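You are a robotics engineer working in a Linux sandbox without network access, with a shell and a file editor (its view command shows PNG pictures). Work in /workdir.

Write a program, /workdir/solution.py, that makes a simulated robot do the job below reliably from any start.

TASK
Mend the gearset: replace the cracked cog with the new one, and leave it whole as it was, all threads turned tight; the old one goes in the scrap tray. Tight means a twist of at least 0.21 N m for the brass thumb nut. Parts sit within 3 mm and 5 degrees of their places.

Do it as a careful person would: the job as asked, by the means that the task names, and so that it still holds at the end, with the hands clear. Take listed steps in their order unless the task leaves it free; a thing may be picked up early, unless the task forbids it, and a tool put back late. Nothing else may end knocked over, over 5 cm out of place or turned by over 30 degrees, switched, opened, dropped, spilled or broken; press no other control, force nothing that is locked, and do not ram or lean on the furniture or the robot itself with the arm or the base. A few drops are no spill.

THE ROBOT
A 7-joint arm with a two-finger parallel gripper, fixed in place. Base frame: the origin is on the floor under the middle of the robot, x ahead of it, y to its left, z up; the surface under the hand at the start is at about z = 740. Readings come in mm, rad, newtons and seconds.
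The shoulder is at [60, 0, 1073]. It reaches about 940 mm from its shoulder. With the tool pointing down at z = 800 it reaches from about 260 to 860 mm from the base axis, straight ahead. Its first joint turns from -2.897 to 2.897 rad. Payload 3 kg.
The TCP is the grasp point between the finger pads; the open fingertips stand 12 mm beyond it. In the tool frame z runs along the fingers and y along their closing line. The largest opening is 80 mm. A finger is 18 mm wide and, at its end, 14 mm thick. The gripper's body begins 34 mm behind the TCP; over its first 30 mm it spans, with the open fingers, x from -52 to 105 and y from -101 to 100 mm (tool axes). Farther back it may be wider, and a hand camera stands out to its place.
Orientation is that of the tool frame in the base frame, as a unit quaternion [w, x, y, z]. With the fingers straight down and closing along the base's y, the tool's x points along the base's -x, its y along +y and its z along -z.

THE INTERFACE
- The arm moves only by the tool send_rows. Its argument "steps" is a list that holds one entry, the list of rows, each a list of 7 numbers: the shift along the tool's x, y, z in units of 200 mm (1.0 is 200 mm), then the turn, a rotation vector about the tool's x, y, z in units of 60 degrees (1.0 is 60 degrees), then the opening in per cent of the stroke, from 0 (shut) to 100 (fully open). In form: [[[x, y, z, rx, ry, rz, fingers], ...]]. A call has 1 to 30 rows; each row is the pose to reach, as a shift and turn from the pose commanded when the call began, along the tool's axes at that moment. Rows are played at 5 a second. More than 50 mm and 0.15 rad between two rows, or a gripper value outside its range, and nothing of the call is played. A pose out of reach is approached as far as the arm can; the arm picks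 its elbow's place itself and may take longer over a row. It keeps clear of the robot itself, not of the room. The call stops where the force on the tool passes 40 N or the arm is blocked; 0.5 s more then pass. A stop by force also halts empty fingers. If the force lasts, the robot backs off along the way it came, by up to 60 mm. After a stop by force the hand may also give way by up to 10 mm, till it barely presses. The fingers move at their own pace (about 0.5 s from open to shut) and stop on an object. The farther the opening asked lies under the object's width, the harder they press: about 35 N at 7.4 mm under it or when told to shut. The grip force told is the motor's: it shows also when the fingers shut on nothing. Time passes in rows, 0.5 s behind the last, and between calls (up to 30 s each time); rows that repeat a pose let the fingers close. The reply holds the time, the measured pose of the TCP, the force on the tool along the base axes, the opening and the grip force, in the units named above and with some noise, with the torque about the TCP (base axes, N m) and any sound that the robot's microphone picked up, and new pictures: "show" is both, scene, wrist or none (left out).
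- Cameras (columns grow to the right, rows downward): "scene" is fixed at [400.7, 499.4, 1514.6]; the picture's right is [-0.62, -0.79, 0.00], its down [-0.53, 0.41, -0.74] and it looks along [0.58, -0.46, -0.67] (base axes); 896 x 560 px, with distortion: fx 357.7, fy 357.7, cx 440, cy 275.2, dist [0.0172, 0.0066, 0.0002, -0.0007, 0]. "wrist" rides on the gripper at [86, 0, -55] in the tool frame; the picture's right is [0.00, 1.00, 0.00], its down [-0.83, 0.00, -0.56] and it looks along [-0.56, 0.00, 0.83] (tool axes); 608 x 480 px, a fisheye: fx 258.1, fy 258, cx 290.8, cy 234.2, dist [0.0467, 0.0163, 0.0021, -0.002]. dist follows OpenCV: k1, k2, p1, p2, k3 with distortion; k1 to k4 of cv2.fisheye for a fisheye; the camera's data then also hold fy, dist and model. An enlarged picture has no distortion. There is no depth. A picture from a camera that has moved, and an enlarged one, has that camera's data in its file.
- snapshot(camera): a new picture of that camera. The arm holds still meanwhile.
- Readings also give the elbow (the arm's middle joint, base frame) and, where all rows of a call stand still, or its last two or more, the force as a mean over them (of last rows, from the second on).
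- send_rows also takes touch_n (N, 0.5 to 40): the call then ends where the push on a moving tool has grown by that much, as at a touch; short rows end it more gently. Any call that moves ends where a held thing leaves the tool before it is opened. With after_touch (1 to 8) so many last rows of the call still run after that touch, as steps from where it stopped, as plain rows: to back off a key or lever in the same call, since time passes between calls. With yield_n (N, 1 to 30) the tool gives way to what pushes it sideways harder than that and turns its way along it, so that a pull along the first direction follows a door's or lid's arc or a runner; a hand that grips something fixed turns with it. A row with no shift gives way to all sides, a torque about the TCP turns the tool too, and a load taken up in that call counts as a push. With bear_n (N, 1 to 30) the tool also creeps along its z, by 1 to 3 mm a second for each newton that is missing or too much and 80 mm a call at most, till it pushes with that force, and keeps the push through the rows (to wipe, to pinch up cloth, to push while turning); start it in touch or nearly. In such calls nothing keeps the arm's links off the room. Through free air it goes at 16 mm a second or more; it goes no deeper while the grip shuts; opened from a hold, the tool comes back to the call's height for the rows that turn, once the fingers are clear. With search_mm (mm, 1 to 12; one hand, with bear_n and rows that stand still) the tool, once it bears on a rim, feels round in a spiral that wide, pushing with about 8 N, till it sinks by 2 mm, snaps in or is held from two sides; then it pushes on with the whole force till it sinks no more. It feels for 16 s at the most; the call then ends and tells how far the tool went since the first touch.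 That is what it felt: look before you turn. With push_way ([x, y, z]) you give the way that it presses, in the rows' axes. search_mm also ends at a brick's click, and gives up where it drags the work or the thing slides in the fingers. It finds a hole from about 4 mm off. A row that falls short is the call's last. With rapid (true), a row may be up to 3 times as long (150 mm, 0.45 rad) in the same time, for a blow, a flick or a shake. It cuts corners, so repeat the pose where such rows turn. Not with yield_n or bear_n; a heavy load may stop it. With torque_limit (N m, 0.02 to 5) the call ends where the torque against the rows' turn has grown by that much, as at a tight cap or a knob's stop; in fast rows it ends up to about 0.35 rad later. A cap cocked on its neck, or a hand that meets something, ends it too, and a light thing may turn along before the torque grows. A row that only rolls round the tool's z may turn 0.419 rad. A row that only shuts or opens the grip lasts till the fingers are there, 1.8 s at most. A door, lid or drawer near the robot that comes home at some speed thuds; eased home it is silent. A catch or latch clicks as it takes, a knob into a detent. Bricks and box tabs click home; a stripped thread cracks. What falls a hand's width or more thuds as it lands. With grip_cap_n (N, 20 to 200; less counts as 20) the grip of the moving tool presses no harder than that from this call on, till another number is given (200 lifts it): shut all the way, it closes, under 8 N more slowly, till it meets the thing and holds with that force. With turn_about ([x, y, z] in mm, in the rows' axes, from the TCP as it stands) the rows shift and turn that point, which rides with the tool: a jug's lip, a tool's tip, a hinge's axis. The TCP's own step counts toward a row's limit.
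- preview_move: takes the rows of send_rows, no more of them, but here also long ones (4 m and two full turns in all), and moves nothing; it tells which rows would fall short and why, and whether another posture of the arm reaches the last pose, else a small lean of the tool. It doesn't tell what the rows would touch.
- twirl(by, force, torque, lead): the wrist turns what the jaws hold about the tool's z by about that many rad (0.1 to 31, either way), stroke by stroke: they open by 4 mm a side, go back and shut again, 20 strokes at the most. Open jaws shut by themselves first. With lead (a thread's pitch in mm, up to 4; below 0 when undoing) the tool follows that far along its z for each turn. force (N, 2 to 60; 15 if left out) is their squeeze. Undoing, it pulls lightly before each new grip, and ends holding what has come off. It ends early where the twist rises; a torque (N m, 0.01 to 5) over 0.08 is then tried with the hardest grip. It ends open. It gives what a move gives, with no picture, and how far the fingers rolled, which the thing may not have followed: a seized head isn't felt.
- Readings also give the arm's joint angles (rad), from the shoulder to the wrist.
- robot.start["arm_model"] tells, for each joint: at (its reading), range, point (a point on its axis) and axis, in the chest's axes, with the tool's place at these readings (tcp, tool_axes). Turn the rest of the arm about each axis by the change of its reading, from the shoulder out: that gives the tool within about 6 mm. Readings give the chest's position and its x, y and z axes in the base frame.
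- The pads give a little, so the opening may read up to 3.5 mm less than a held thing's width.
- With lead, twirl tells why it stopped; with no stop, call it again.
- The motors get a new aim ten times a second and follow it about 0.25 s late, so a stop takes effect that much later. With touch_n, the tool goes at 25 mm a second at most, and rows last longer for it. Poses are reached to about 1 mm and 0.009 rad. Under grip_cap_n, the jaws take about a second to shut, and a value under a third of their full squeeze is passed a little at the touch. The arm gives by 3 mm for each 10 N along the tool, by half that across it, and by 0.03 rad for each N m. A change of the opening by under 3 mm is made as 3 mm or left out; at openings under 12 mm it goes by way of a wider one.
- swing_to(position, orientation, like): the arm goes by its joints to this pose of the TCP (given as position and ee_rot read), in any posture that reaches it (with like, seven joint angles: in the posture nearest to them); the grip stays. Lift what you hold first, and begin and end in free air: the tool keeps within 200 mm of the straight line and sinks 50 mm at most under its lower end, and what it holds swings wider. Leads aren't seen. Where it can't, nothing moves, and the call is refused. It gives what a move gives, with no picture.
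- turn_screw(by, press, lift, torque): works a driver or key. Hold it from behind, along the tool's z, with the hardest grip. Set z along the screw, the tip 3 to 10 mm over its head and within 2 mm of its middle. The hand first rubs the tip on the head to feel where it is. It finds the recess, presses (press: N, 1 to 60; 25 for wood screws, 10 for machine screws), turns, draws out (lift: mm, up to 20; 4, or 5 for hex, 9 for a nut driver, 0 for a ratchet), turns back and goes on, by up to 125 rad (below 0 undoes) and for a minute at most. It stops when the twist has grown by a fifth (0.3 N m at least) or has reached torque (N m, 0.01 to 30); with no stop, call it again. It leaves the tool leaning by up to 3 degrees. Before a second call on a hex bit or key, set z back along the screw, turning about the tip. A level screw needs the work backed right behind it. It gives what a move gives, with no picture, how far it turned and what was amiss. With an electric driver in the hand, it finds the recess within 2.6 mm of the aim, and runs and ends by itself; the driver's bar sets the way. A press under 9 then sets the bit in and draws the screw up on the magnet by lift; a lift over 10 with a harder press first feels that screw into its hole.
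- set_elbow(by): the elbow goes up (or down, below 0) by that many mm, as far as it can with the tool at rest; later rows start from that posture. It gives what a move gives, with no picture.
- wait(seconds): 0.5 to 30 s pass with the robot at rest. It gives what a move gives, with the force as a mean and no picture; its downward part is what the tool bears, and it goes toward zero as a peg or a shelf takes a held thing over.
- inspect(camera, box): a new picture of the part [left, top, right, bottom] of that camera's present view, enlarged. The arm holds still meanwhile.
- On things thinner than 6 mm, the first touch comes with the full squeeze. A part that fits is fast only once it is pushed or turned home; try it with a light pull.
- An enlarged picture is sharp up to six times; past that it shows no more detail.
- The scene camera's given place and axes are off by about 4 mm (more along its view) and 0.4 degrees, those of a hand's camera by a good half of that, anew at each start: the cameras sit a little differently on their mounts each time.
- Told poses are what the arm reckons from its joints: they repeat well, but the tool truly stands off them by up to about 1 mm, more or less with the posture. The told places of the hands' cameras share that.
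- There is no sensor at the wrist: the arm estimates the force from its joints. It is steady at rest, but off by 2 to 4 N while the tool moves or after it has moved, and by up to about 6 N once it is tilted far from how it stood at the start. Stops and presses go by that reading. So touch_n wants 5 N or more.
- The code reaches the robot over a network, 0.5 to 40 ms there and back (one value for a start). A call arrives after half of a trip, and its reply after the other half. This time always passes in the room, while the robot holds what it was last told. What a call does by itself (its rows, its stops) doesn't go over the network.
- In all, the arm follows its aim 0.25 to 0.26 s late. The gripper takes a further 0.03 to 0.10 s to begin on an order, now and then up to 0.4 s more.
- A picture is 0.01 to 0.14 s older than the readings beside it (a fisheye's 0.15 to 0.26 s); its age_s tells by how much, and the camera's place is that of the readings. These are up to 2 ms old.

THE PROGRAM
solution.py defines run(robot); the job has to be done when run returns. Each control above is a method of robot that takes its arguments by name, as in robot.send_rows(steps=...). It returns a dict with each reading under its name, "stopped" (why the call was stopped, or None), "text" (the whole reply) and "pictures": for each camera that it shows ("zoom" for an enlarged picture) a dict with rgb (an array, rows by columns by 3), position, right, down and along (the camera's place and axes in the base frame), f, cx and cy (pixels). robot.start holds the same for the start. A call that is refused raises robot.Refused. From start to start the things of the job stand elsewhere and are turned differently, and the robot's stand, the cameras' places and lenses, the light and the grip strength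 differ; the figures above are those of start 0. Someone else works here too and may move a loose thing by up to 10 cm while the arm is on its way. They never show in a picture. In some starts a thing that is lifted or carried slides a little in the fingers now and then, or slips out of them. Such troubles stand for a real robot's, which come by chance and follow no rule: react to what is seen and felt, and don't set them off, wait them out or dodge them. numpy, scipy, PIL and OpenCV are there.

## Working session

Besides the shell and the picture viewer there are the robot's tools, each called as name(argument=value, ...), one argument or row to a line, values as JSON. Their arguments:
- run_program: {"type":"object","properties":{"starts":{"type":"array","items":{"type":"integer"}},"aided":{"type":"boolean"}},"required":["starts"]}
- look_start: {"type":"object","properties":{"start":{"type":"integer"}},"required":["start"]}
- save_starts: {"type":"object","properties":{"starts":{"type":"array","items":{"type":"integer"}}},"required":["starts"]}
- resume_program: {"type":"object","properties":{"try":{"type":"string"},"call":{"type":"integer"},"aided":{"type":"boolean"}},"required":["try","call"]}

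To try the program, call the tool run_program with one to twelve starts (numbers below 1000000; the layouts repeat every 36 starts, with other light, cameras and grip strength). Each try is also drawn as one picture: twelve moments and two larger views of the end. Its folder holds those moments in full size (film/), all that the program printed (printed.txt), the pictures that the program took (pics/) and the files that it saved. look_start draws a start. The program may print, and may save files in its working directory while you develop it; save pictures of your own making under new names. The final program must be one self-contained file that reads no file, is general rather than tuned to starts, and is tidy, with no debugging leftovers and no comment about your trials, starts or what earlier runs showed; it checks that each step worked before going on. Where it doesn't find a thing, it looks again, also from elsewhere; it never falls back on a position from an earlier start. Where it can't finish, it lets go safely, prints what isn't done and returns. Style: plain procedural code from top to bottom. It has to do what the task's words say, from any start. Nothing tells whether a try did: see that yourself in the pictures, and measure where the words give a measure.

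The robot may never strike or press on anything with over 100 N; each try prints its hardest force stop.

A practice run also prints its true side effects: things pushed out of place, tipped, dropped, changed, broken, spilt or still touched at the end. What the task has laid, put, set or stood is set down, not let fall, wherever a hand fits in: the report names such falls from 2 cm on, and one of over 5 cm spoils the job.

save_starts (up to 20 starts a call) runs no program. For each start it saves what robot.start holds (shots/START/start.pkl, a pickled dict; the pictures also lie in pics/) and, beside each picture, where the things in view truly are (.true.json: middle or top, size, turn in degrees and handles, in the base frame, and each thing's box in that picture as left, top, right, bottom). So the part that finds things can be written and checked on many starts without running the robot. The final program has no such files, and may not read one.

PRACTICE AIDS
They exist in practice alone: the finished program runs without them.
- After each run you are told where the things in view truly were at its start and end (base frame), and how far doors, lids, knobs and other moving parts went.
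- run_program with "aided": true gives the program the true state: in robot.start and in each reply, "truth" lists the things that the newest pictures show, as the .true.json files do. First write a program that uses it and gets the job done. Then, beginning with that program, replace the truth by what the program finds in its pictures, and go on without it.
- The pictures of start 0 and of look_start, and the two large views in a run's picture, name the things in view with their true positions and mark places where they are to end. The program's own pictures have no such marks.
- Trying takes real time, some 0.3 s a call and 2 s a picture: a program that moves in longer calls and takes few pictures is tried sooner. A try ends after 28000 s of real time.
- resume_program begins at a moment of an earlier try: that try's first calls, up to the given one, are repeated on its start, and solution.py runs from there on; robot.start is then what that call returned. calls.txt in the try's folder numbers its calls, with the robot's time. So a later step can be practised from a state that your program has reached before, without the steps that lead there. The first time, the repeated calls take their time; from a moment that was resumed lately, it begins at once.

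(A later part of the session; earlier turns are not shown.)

View /workdir/tmp/sc_a.png

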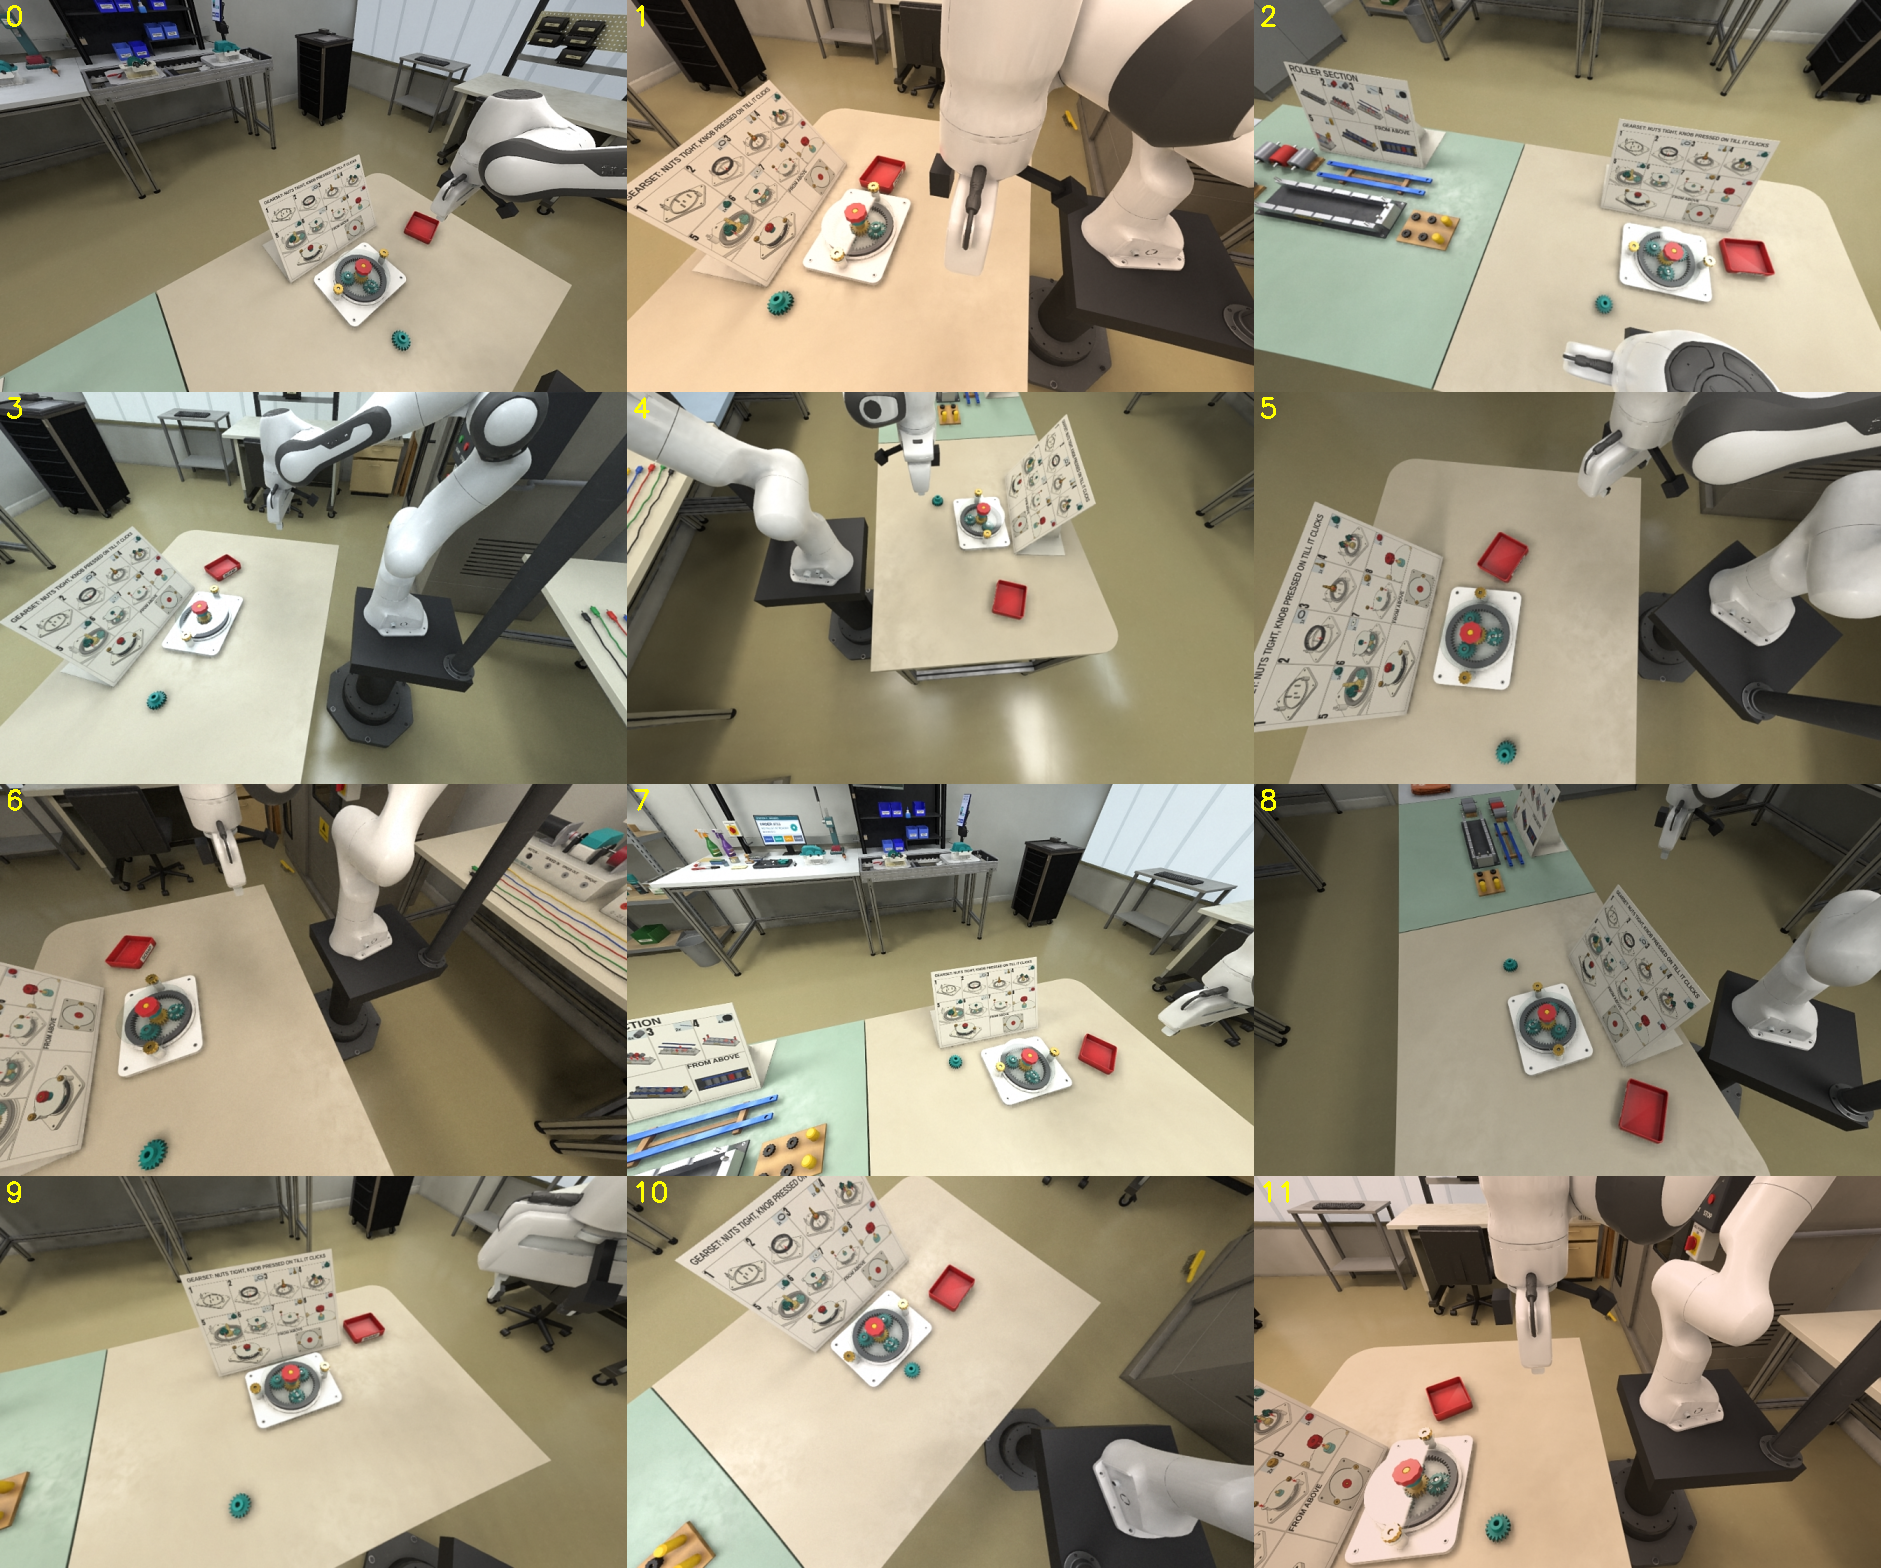

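View /workdir/tmp/wr_a.png

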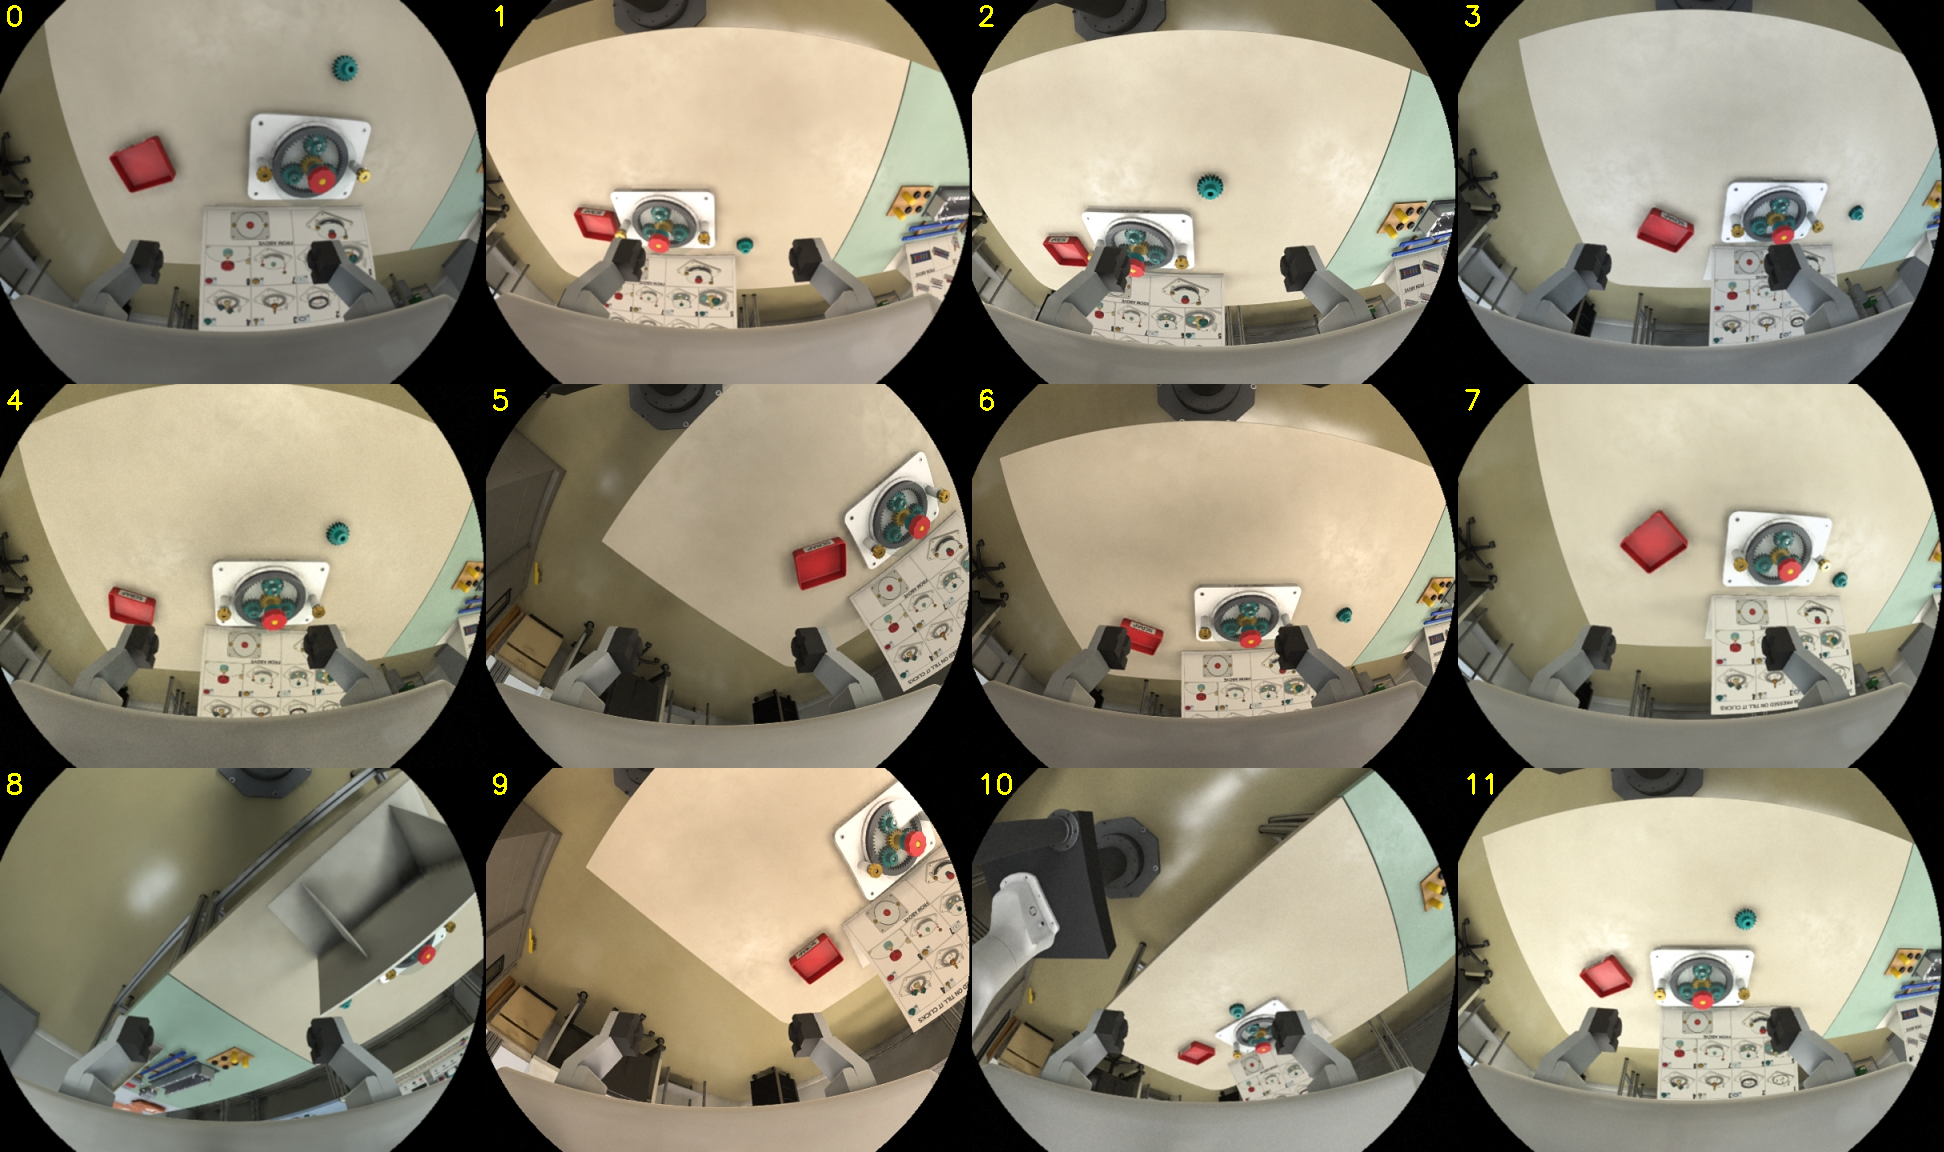

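View /workdir/tmp/sc_b.png

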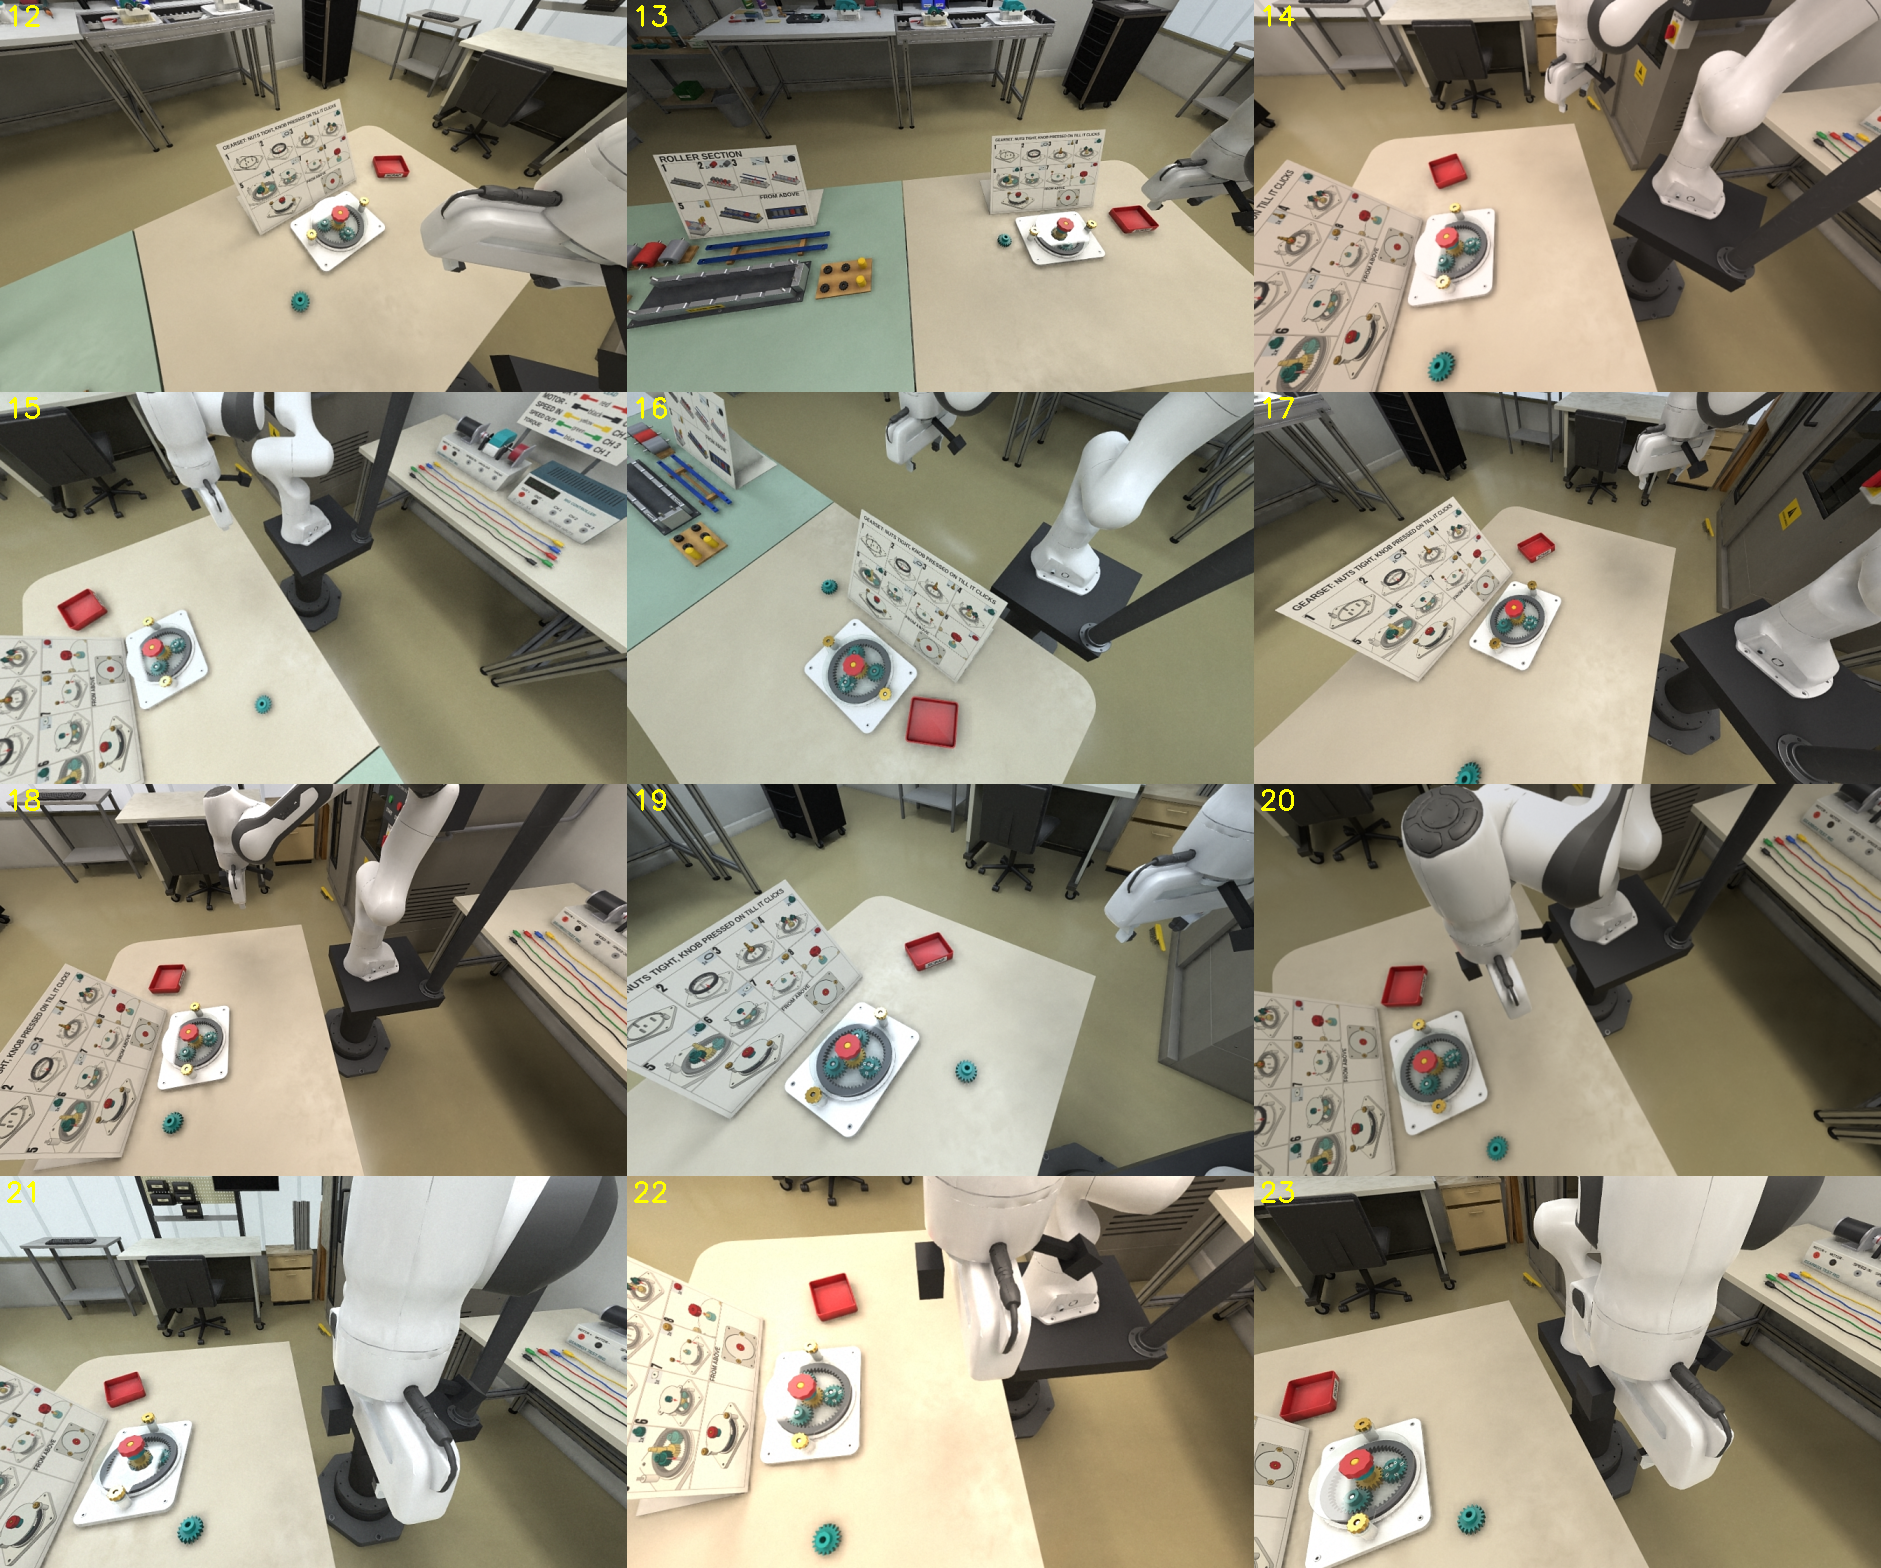

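```bash
cd /workdir && cat > solution.py <<'E'
import numpy as np, cv2
from scipy.spatial.transform import Rotation as Rot

def R_of(q): return Rot.from_quat([q[1],q[2],q[3],q[0]]).as_matrix()
def down(yaw):
    return Rot.from_euler('z',yaw,degrees=True).as_matrix()@np.diag([-1.,1.,-1.])
S={}
def move(robot,p,R,g,show='none',step=45,**k):
    p=np.array(p,float)
    while True:
        p0,R0=S['p'],S['R']
        d=R0.T@(p-p0); rv=Rot.from_matrix(R0.T@R).as_rotvec()
        n=max(1,int(np.ceil(max(np.linalg.norm(d)/step,np.linalg.norm(rv)/0.14))))
        m=min(n,30)
        rows=[[*(d*i/n/200),*(rv*i/n/np.radians(60)),g] for i in range(1,m+1)]
        r=robot.send_rows(steps=[[[float(x) for x in w] for w in rows]],show=show if m==n else 'none',**k)
        S['p']=p0+R0@d*m/n; S['R']=R0@Rot.from_rotvec(rv*m/n).as_matrix()
        print(r['text'])
        if m==n or r['stopped']: return r
def run(robot):
    S['p']=np.array(robot.start['position']); S['R']=R_of(robot.start['ee_rot'])
    r=robot.inspect(camera='scene',box=[360,215,550,410]); print(r['text'], {k:v for k,v in r['pictures']['zoom'].items() if k!='rgb'}, r['pictures']['zoom']['rgb'].shape)
    r=robot.inspect(camera='scene',box=[445,340,590,475])
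    move(robot,[600,95,960],down(0),100,show='both')
    r=robot.inspect(camera='wrist',box=[190,120,400,330]); print(r['text'], {k:v for k,v in r['pictures']['zoom'].items() if k!='rgb'}, r['pictures']['zoom']['rgb'].shape)
    move(robot,[635,95,880],down(0),100,show='both')
    r=robot.inspect(camera='wrist',box=[190,120,400,330])
    # leaflet
    Rt=Rot.from_euler('y',-30,degrees=True).as_matrix()@down(0)
    move(robot,[600,80,1020],Rt,100,show='both')
    r=robot.inspect(camera='wrist',box=[130,120,300,290])
    r=robot.inspect(camera='wrist',box=[290,120,460,290])
    r=robot.inspect(camera='wrist',box=[130,220,300,390])
    r=robot.inspect(camera='wrist',box=[290,220,460,390])
    move(robot,[560,95,860],down(0),100,show='both')
    r=robot.inspect(camera='wrist',box=[190,150,400,360])
E
```

```text
(no output)
```

run_program(
  starts=[0],
  aided=true,
)

```text
start 0: the program ran to its end; ended at 6 s after 13 calls; force stops 0; side effects: none; picture: runs/003_start0/film.png
truly, at the start (base frame, mm): ring gear middle [635.0, 95.0, 762.0], turned -90.0 degrees; sun gear middle [635.0, 95.0, 792.0], turned -90.0 degrees; cog middle [440.0, 137.0, 756.0], turned -131.0 degrees; cog middle [657.0, 57.0, 770.0], turned -60.0 degrees; cog middle [657.0, 133.0, 770.0], turned 60.0 degrees; clear guard middle [635.0, 95.0, 801.0], turned -90.0 degrees; brass thumb nut middle [635.0, 199.0, 803.0], turned -90.0 degrees; brass thumb nut middle [635.0, -9.0, 803.0], turned -90.0 degrees; red hand knob middle [635.0, 95.0, 823.0], turned -90.0 degrees; cracked cog middle [591.0, 95.0, 770.0], turned 180.0 degrees; scrap tray top [641.0, -261.0, 744.0], turned -73.0 degrees; scrap tray middle [641.0, -261.0, 755.0], turned -73.0 degrees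; leaflet middle [858.0, 73.0, 873.0], turned -91.0 degrees
truly, at the end (base frame, mm): ring gear middle [635.0, 95.0, 762.0], turned -90.0 degrees; sun gear middle [635.0, 95.0, 792.0], turned -90.0 degrees; cog middle [440.0, 137.0, 756.0], turned -131.0 degrees; cog middle [657.0, 57.0, 770.0], turned -60.0 degrees; cog middle [657.0, 133.0, 770.0], turned 60.0 degrees; clear guard middle [635.0, 95.0, 801.0], turned -90.0 degrees; brass thumb nut middle [635.0, 199.0, 803.0], turned -90.0 degrees; brass thumb nut middle [635.0, -9.0, 803.0], turned -90.0 degrees; red hand knob middle [635.0, 95.0, 823.0], turned -90.0 degrees; cracked cog middle [591.0, 95.0, 770.0], turned 180.0 degrees; scrap tray top [641.0, -261.0, 744.0], turned -73.0 degrees; leaflet middle [858.0, 73.0, 873.0], turned -91.0 degrees; scrap tray middle [641.0, -261.0, 755.0], turned -73.0 degrees
2.89 times; it has an f, cx and cy of its own {'position': array([ 400.7,  499.4, 1514.6]), 'right': array([-0.6177, -0.7864,  0.    ]), 'down': array([-0.5258,  0.413 , -0.7436]), 'along': array([ 0.5848, -0.4593, -0.6686]), 'f': 1035.1, 'cx': 404.5, 'cy': 174.1, 'age_s': 0.086} (563, 896, 3)
time_s: 1.6
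position: [599.8, 96.3, 959.6]
ee_rot: [0.0, 0.001, 1.0, -0.001]
force: [0.3, -2.0, 0.3]
moment: [0.09, -0.04, 0.02]
gripper_width: 80.0
gripper_force: 0.1
joint angles: [0.11, 0.143, 0.068, 2.194, -0.016, 0.805, 0.19]
elbow: [185.0, 18.9, 1373.9]
joints allow a turn about the tool's z of: [1.92, -3.84]
chest position: [-0.2, -0.0, 1073.0]
chest axes: [[1.0, 0.0, 0.0001], [0.0, 1.0, 0.0], [-0.0001, 0.0, 1.0]]
2.60 times; it has an f, cx and cy of its own {'position': array([ 514.4,   96.3, 1013.4]), 'right': array([ 2.5e-03,  1.0e+00, -5.0e-04]), 'down': array([ 0.8271, -0.0019,  0.5622]), 'along': array([ 0.5622, -0.0019, -0.8271]), 'f': 670.2, 'cx': 290.4, 'cy': 333.2, 'age_s': 0.163} (608, 608, 3)
time_s: 2.6
position: [634.6, 95.8, 880.1]
ee_rot: [0.0, 0.001, 1.0, 0.0]
force: [0.2, -0.2, 0.8]
moment: [0.01, 0.08, 0.03]
gripper_width: 80.0
gripper_force: 0.0
joint angles: [0.108, 0.374, 0.058, 2.1, -0.033, 0.67, 0.188]
elbow: [250.0, 24.7, 1336.8]
joints allow a turn about the tool's z of: [2.618, -4.363]
chest position: [-0.3, -0.0, 1073.0]
chest axes: [[1.0, 0.0, 0.0001], [0.0, 1.0, 0.0], [-0.0001, 0.0, 1.0]]
time_s: 4.2
position: [599.2, 80.8, 1019.8]
ee_rot: [0.259, -0.001, 0.966, 0.001]
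force: [-0.1, 0.0, 2.4]
moment: [-0.1, 0.01, 0.02]
gripper_width: 80.0
gripper_force: 0.0
joint angles: [0.115, -0.087, 0.009, 2.513, -0.302, 0.202, 0.403]
elbow: [113.9, 7.0, 1395.1]
joints allow a turn about the tool's z of: [1.745, -4.189]
chest position: [-0.1, -0.0, 1073.0]
chest axes: [[1.0, 0.0, 0.0], [0.0, 1.0, 0.0], [0.0, 0.0, 1.0]]
time_s: 5.7
position: [560.1, 95.1, 860.2]
ee_rot: [0.0, -0.001, 1.0, 0.001]
force: [0.1, -0.4, 0.5]
moment: [0.14, -0.16, -0.02]
gripper_width: 80.0
gripper_force: 0.0
joint angles: [0.143, 0.25, 0.042, 2.37, -0.017, 0.522, 0.197]
elbow: [215.9, 26.1, 1359.2]
joints allow a turn about the tool's z of: [2.618, -4.538]
chest position: [-0.2, -0.0, 1073.0]
chest axes: [[1.0, 0.0, 0.0001], [0.0, 1.0, 0.0], [-0.0001, 0.0, 1.0]]
```

```bash
cd /workdir && ls runs/003_start0 runs/003_start0/pics; cat runs/003_start0/calls.txt | head -20
```

```text
runs/003_start0:
calls.txt
film
film.png
pics
printed.txt
solution.py

runs/003_start0/pics:
000_scene.json
000_scene.png
000_wrist.json
000_wrist.png
001_zoom.json
001_zoom.png
002_zoom.json
002_zoom.png
003_scene.json
003_scene.png
003_wrist.json
003_wrist.png
004_zoom.json
004_zoom.png
005_scene.json
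005_scene.png
005_wrist.json
005_wrist.png
006_zoom.json
006_zoom.png
007_scene.json
007_scene.png
007_wrist.json
007_wrist.png
008_zoom.json
008_zoom.png
009_zoom.json
009_zoom.png
010_zoom.json
010_zoom.png
011_zoom.json
011_zoom.png
012_scene.json
012_scene.png
012_wrist.json
012_wrist.png
013_zoom.json
013_zoom.png
1 0.1 s inspect
2 0.1 s inspect
3 1.6 s send_rows
4 1.7 s inspect
5 2.6 s send_rows
6 2.7 s inspect
7 4.2 s send_rows
8 4.3 s inspect
9 4.3 s inspect
10 4.3 s inspect
11 4.3 s inspect
12 5.7 s send_rows
13 5.7 s inspect
```

View /workdir/runs/003_start0/pics/001_zoom.png

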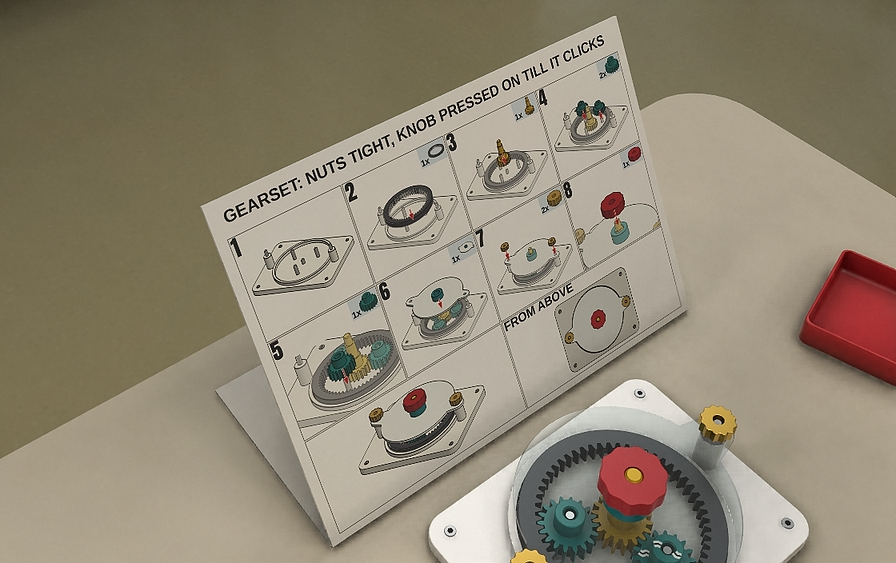

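View /workdir/runs/003_start0/pics/002_zoom.png

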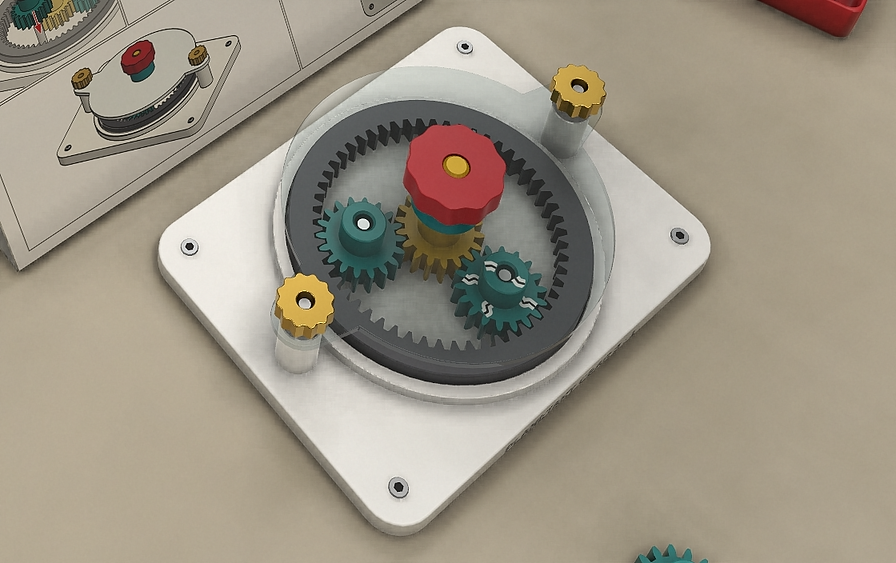

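```bash
cd /workdir && cat > mont.py <<'E'
import sys,cv2,numpy as np
out=sys.argv[1]; cols=int(sys.argv[2]); sc=float(sys.argv[3]); fs=sys.argv[4:]
ims=[]
for f in fs:
    rot=f.endswith(':r'); f=f.split(':')[0]
    im=cv2.imread(f)
    if rot: im=np.ascontiguousarray(im[::-1,::-1])
    im=cv2.resize(im,None,fx=sc,fy=sc,interpolation=cv2.INTER_AREA if sc<1 else cv2.INTER_CUBIC)
    cv2.putText(im,'/'.join(f.split('/')[-3:]).replace('pics/','').replace('.png',''),(3,14),0,0.45,(255,0,255),1)
    ims.append(im)
h=max(i.shape[0] for i in ims); w=max(i.shape[1] for i in ims)
rows=(len(ims)+cols-1)//cols
M=np.zeros((rows*h,cols*w,3),np.uint8)
for k,im in enumerate(ims): M[k//cols*h:k//cols*h+im.shape[0],k%cols*w:k%cols*w+im.shape[1]]=im
cv2.imwrite(out,M)
E
P=runs/003_start0/pics; python3 mont.py tmp/m.png 3 1 $P/003_wrist.png $P/004_zoom.png $P/005_wrist.png $P/006_zoom.png $P/012_wrist.png $P/013_zoom.png;  python3 mont.py tmp/m2.png 2 1 $P/011_zoom.png:r $P/010_zoom.png:r $P/009_zoom.png:r $P/008_zoom.png:r
```

```text
(no output)
```

View /workdir/tmp/m.png

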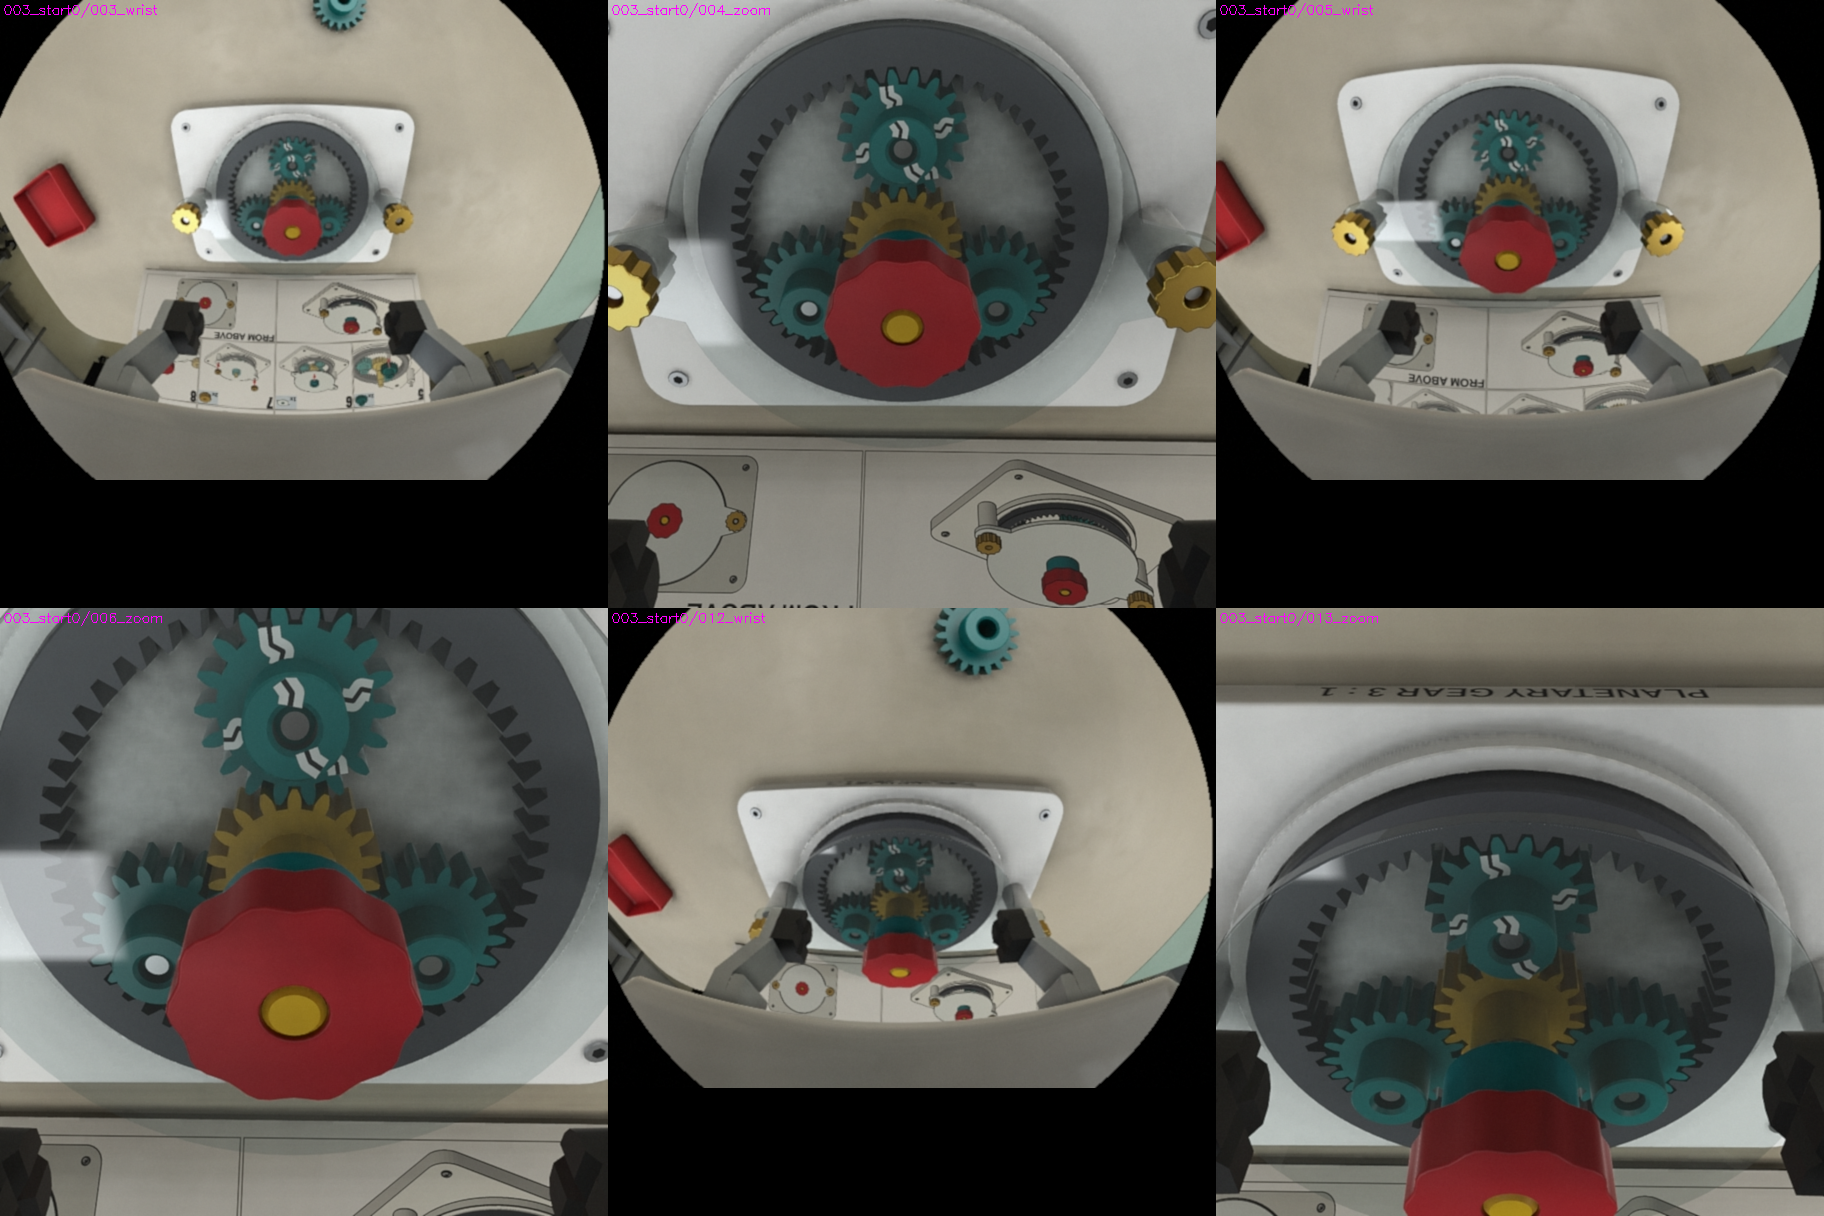

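View /workdir/tmp/m2.png

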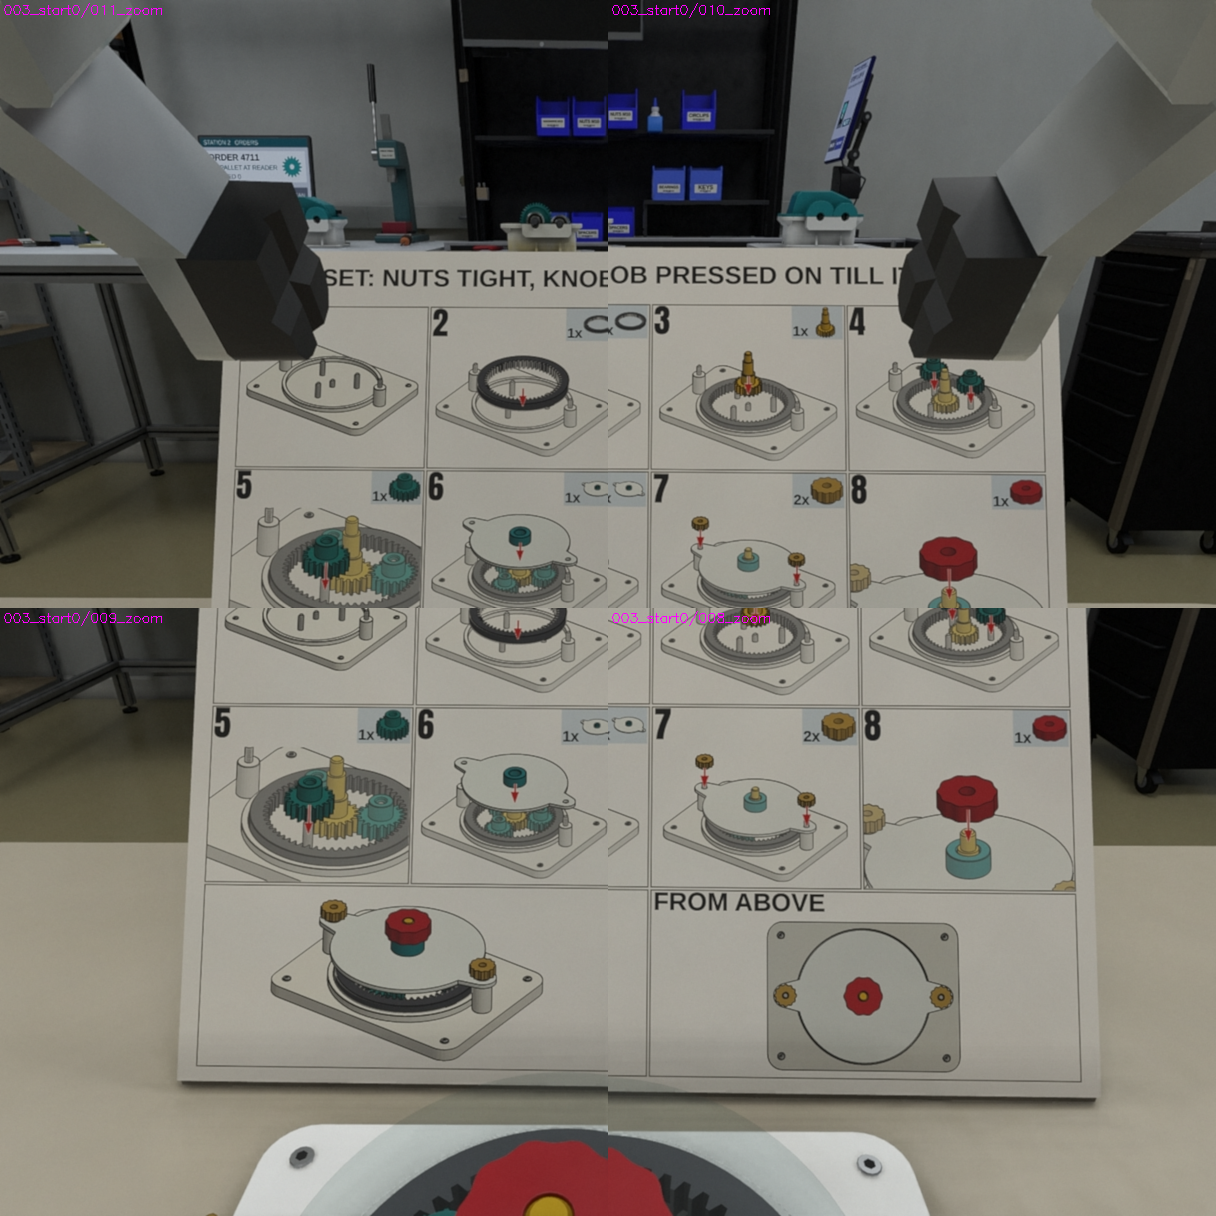

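```bash
cd /workdir && cat > devlib.py <<'E'
import numpy as np, cv2, json
from scipy.spatial.transform import Rotation as Rot
np.set_printoptions(precision=2,suppress=True,linewidth=200)
def R_of(q): return Rot.from_quat([q[1],q[2],q[3],q[0]]).as_matrix()
def down(yaw):
    return Rot.from_euler('z',yaw,degrees=True).as_matrix()@np.diag([-1.,1.,-1.])
def yaw_of(R): return np.degrees(np.arctan2(-R[1,0],-R[0,0]))
S={}
def brief(r,tag=''):
    R=R_of(r['ee_rot'])
    extra=[l for l in r['text'].split('\n') if not l.startswith(('time_s','position','ee_rot','force:','moment:','gripper_','joint','elbow','chest'))]
    print(f"{tag:10s} t={r['time_s']:.1f} p={np.array(r['position'])} yaw={yaw_of(R):.1f} z={R[:2,2]*57.3} F={np.array(r['force'])} M={np.array(r['moment'])} w={r['gripper_width']} gf={r['gripper_force']} stop={r['stopped']}",' | '.join(extra))
def note(r,tag=''):
    S['r']=r; S['p']=np.array(r['position']); S['R']=R_of(r['ee_rot']); brief(r,tag); return r
def move(robot,p,R,g,show='none',step=45,tag='move',hold=0,**k):
    p=np.array(p,float)
    while True:
        p0,R0=S['p'],S['R']
        d=R0.T@(p-p0); rv=Rot.from_matrix(R0.T@R).as_rotvec()
        n=max(1,int(np.ceil(max(np.linalg.norm(d)/step,np.linalg.norm(rv)/0.14))))
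        m=min(n,30-hold)
        rows=[[*(d*i/n/200),*(rv*i/n/np.radians(60)),g] for i in range(1,m+1)]
        rows+=[rows[-1]]*hold
        r=robot.send_rows(steps=[[[float(x) for x in w] for w in rows]],show=show if m==n else 'none',**k)
        note(r,tag)
        if m==n or r['stopped']: return r
def goto(robot,p,R,g,**k):
    move(robot,p,R,g,hold=1); return move(robot,p,R,g,hold=1,**k)
def grip(robot,g,n=1,tag='grip',**k):
    return note(robot.send_rows(steps=[[[0,0,0,0,0,0,g]]*n],**k),tag)
def rel(robot,d,g,n=1,rz=0,tag='rel',hold=0,**k):
    d=S['R'].T@np.array(d,float)
    rows=[[*[float(x) for x in d*i/n/200],0,0,rz*i/n/60,g] for i in range(1,n+1)]
    return note(robot.send_rows(steps=[rows+[rows[-1]]*hold],**k),tag)
def truth(robot):
    r=robot.snapshot(camera='wrist'); r2=robot.snapshot(camera='scene')
    seen=set()
    for x in (r,r2):
        T=x['truth']; T=T['things'] if isinstance(T,dict) else T
        for t in T:
            if 'centre' in t and t['name'] not in('leaflet','scrap tray'):
                s=f"{t['name']} {[int(v) for v in t['centre']]} y{t['yaw']:.0f} t{t['tilt']}"
                seen.add(s)
    print('   TRUTH','; '.join(sorted(seen)))
def proj(c,P):
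    v=np.atleast_2d(P)-c['position']; x,y,z=v@c['right'],v@c['down'],v@c['along']
    if c.get('model')=='fisheye':
        r=np.hypot(x,y); th=np.arctan2(r,z); k=c['dist']; td=th*(1+k[0]*th**2+k[1]*th**4+k[2]*th**6+k[3]*th**8); s=td/np.maximum(r,1e-9)
        return np.c_[c['cx']+c['f']*x*s,c['cy']+c['fy']*y*s]
    x,y=x/z,y/z
    if 'dist' in c:
        k1,k2,p1,p2,k3=c['dist']; r2=x*x+y*y; s=1+k1*r2+k2*r2**2+k3*r2**3
        x,y=x*s+2*p1*x*y+p2*(r2+2*x*x),y*s+p1*(r2+2*y*y)+2*p2*x*y
    return np.c_[c['cx']+c['f']*x,c['cy']+c.get('fy',c['f'])*y]
def szoom(robot,P,half):
    c=robot.start['pictures']['scene'] if 'scene' in robot.start.get('pictures',{}) else S.setdefault('sc',robot.snapshot(camera='scene')['pictures']['scene'])
    u,v=proj(c,P)[0]; return robot.inspect(camera='scene',box=[int(u-half*1.6),int(v-half),int(u+half*1.6),int(v+half)])
E
cat > mk.sh <<'E'
#!/bin/bash
cat devlib.py $1 > solution.py
E
chmod +x mk.sh
cat > e1.py <<'E'
def run(robot):
    note(robot.start)
    C=np.array([635,95.])
    r=move(robot,[*C,880],down(0),100)
    note(robot.wait(seconds=1),'wait'); note(robot.wait(seconds=1),'wait')
    move(robot,[*C,880],down(0),100); move(robot,[*C,880],down(0),100)
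    goto(robot,[*C,826],down(0),100,show='wrist')
    grip(robot,0,n=3,show='wrist')
    for i in range(10): rel(robot,[0,0,2],0,n=1,hold=2)
    rel(robot,[0,0,40],0,n=2,show='wrist'); truth(robot)
    robot.inspect(camera='wrist',box=[190,230,390,430])
    goto(robot,[480,-20,870],down(0),0)
    goto(robot,[480,-20,765],down(0),0)
    rel(robot,[0,0,-20],0,n=10,touch_n=5)
    grip(robot,100,n=2); rel(robot,[0,0,130],100,n=3); truth(robot)
    goto(robot,[635,-9,870],down(0),60)
    goto(robot,[635,-9,809],down(0),60,show='wrist')
    grip(robot,0,n=3,show='wrist')
    for i in range(3):
        r=note(robot.twirl(by=-12,force=30,lead=-1.25),'twirl'); print({k:v for k,v in r.items() if k not in('text','pictures','truth')}); truth(robot)
        if r['gripper_force']>5: break
    robot.inspect(camera='wrist',box=[190,230,390,430])
E
./mk.sh e1.py
```

```text
(no output)
```

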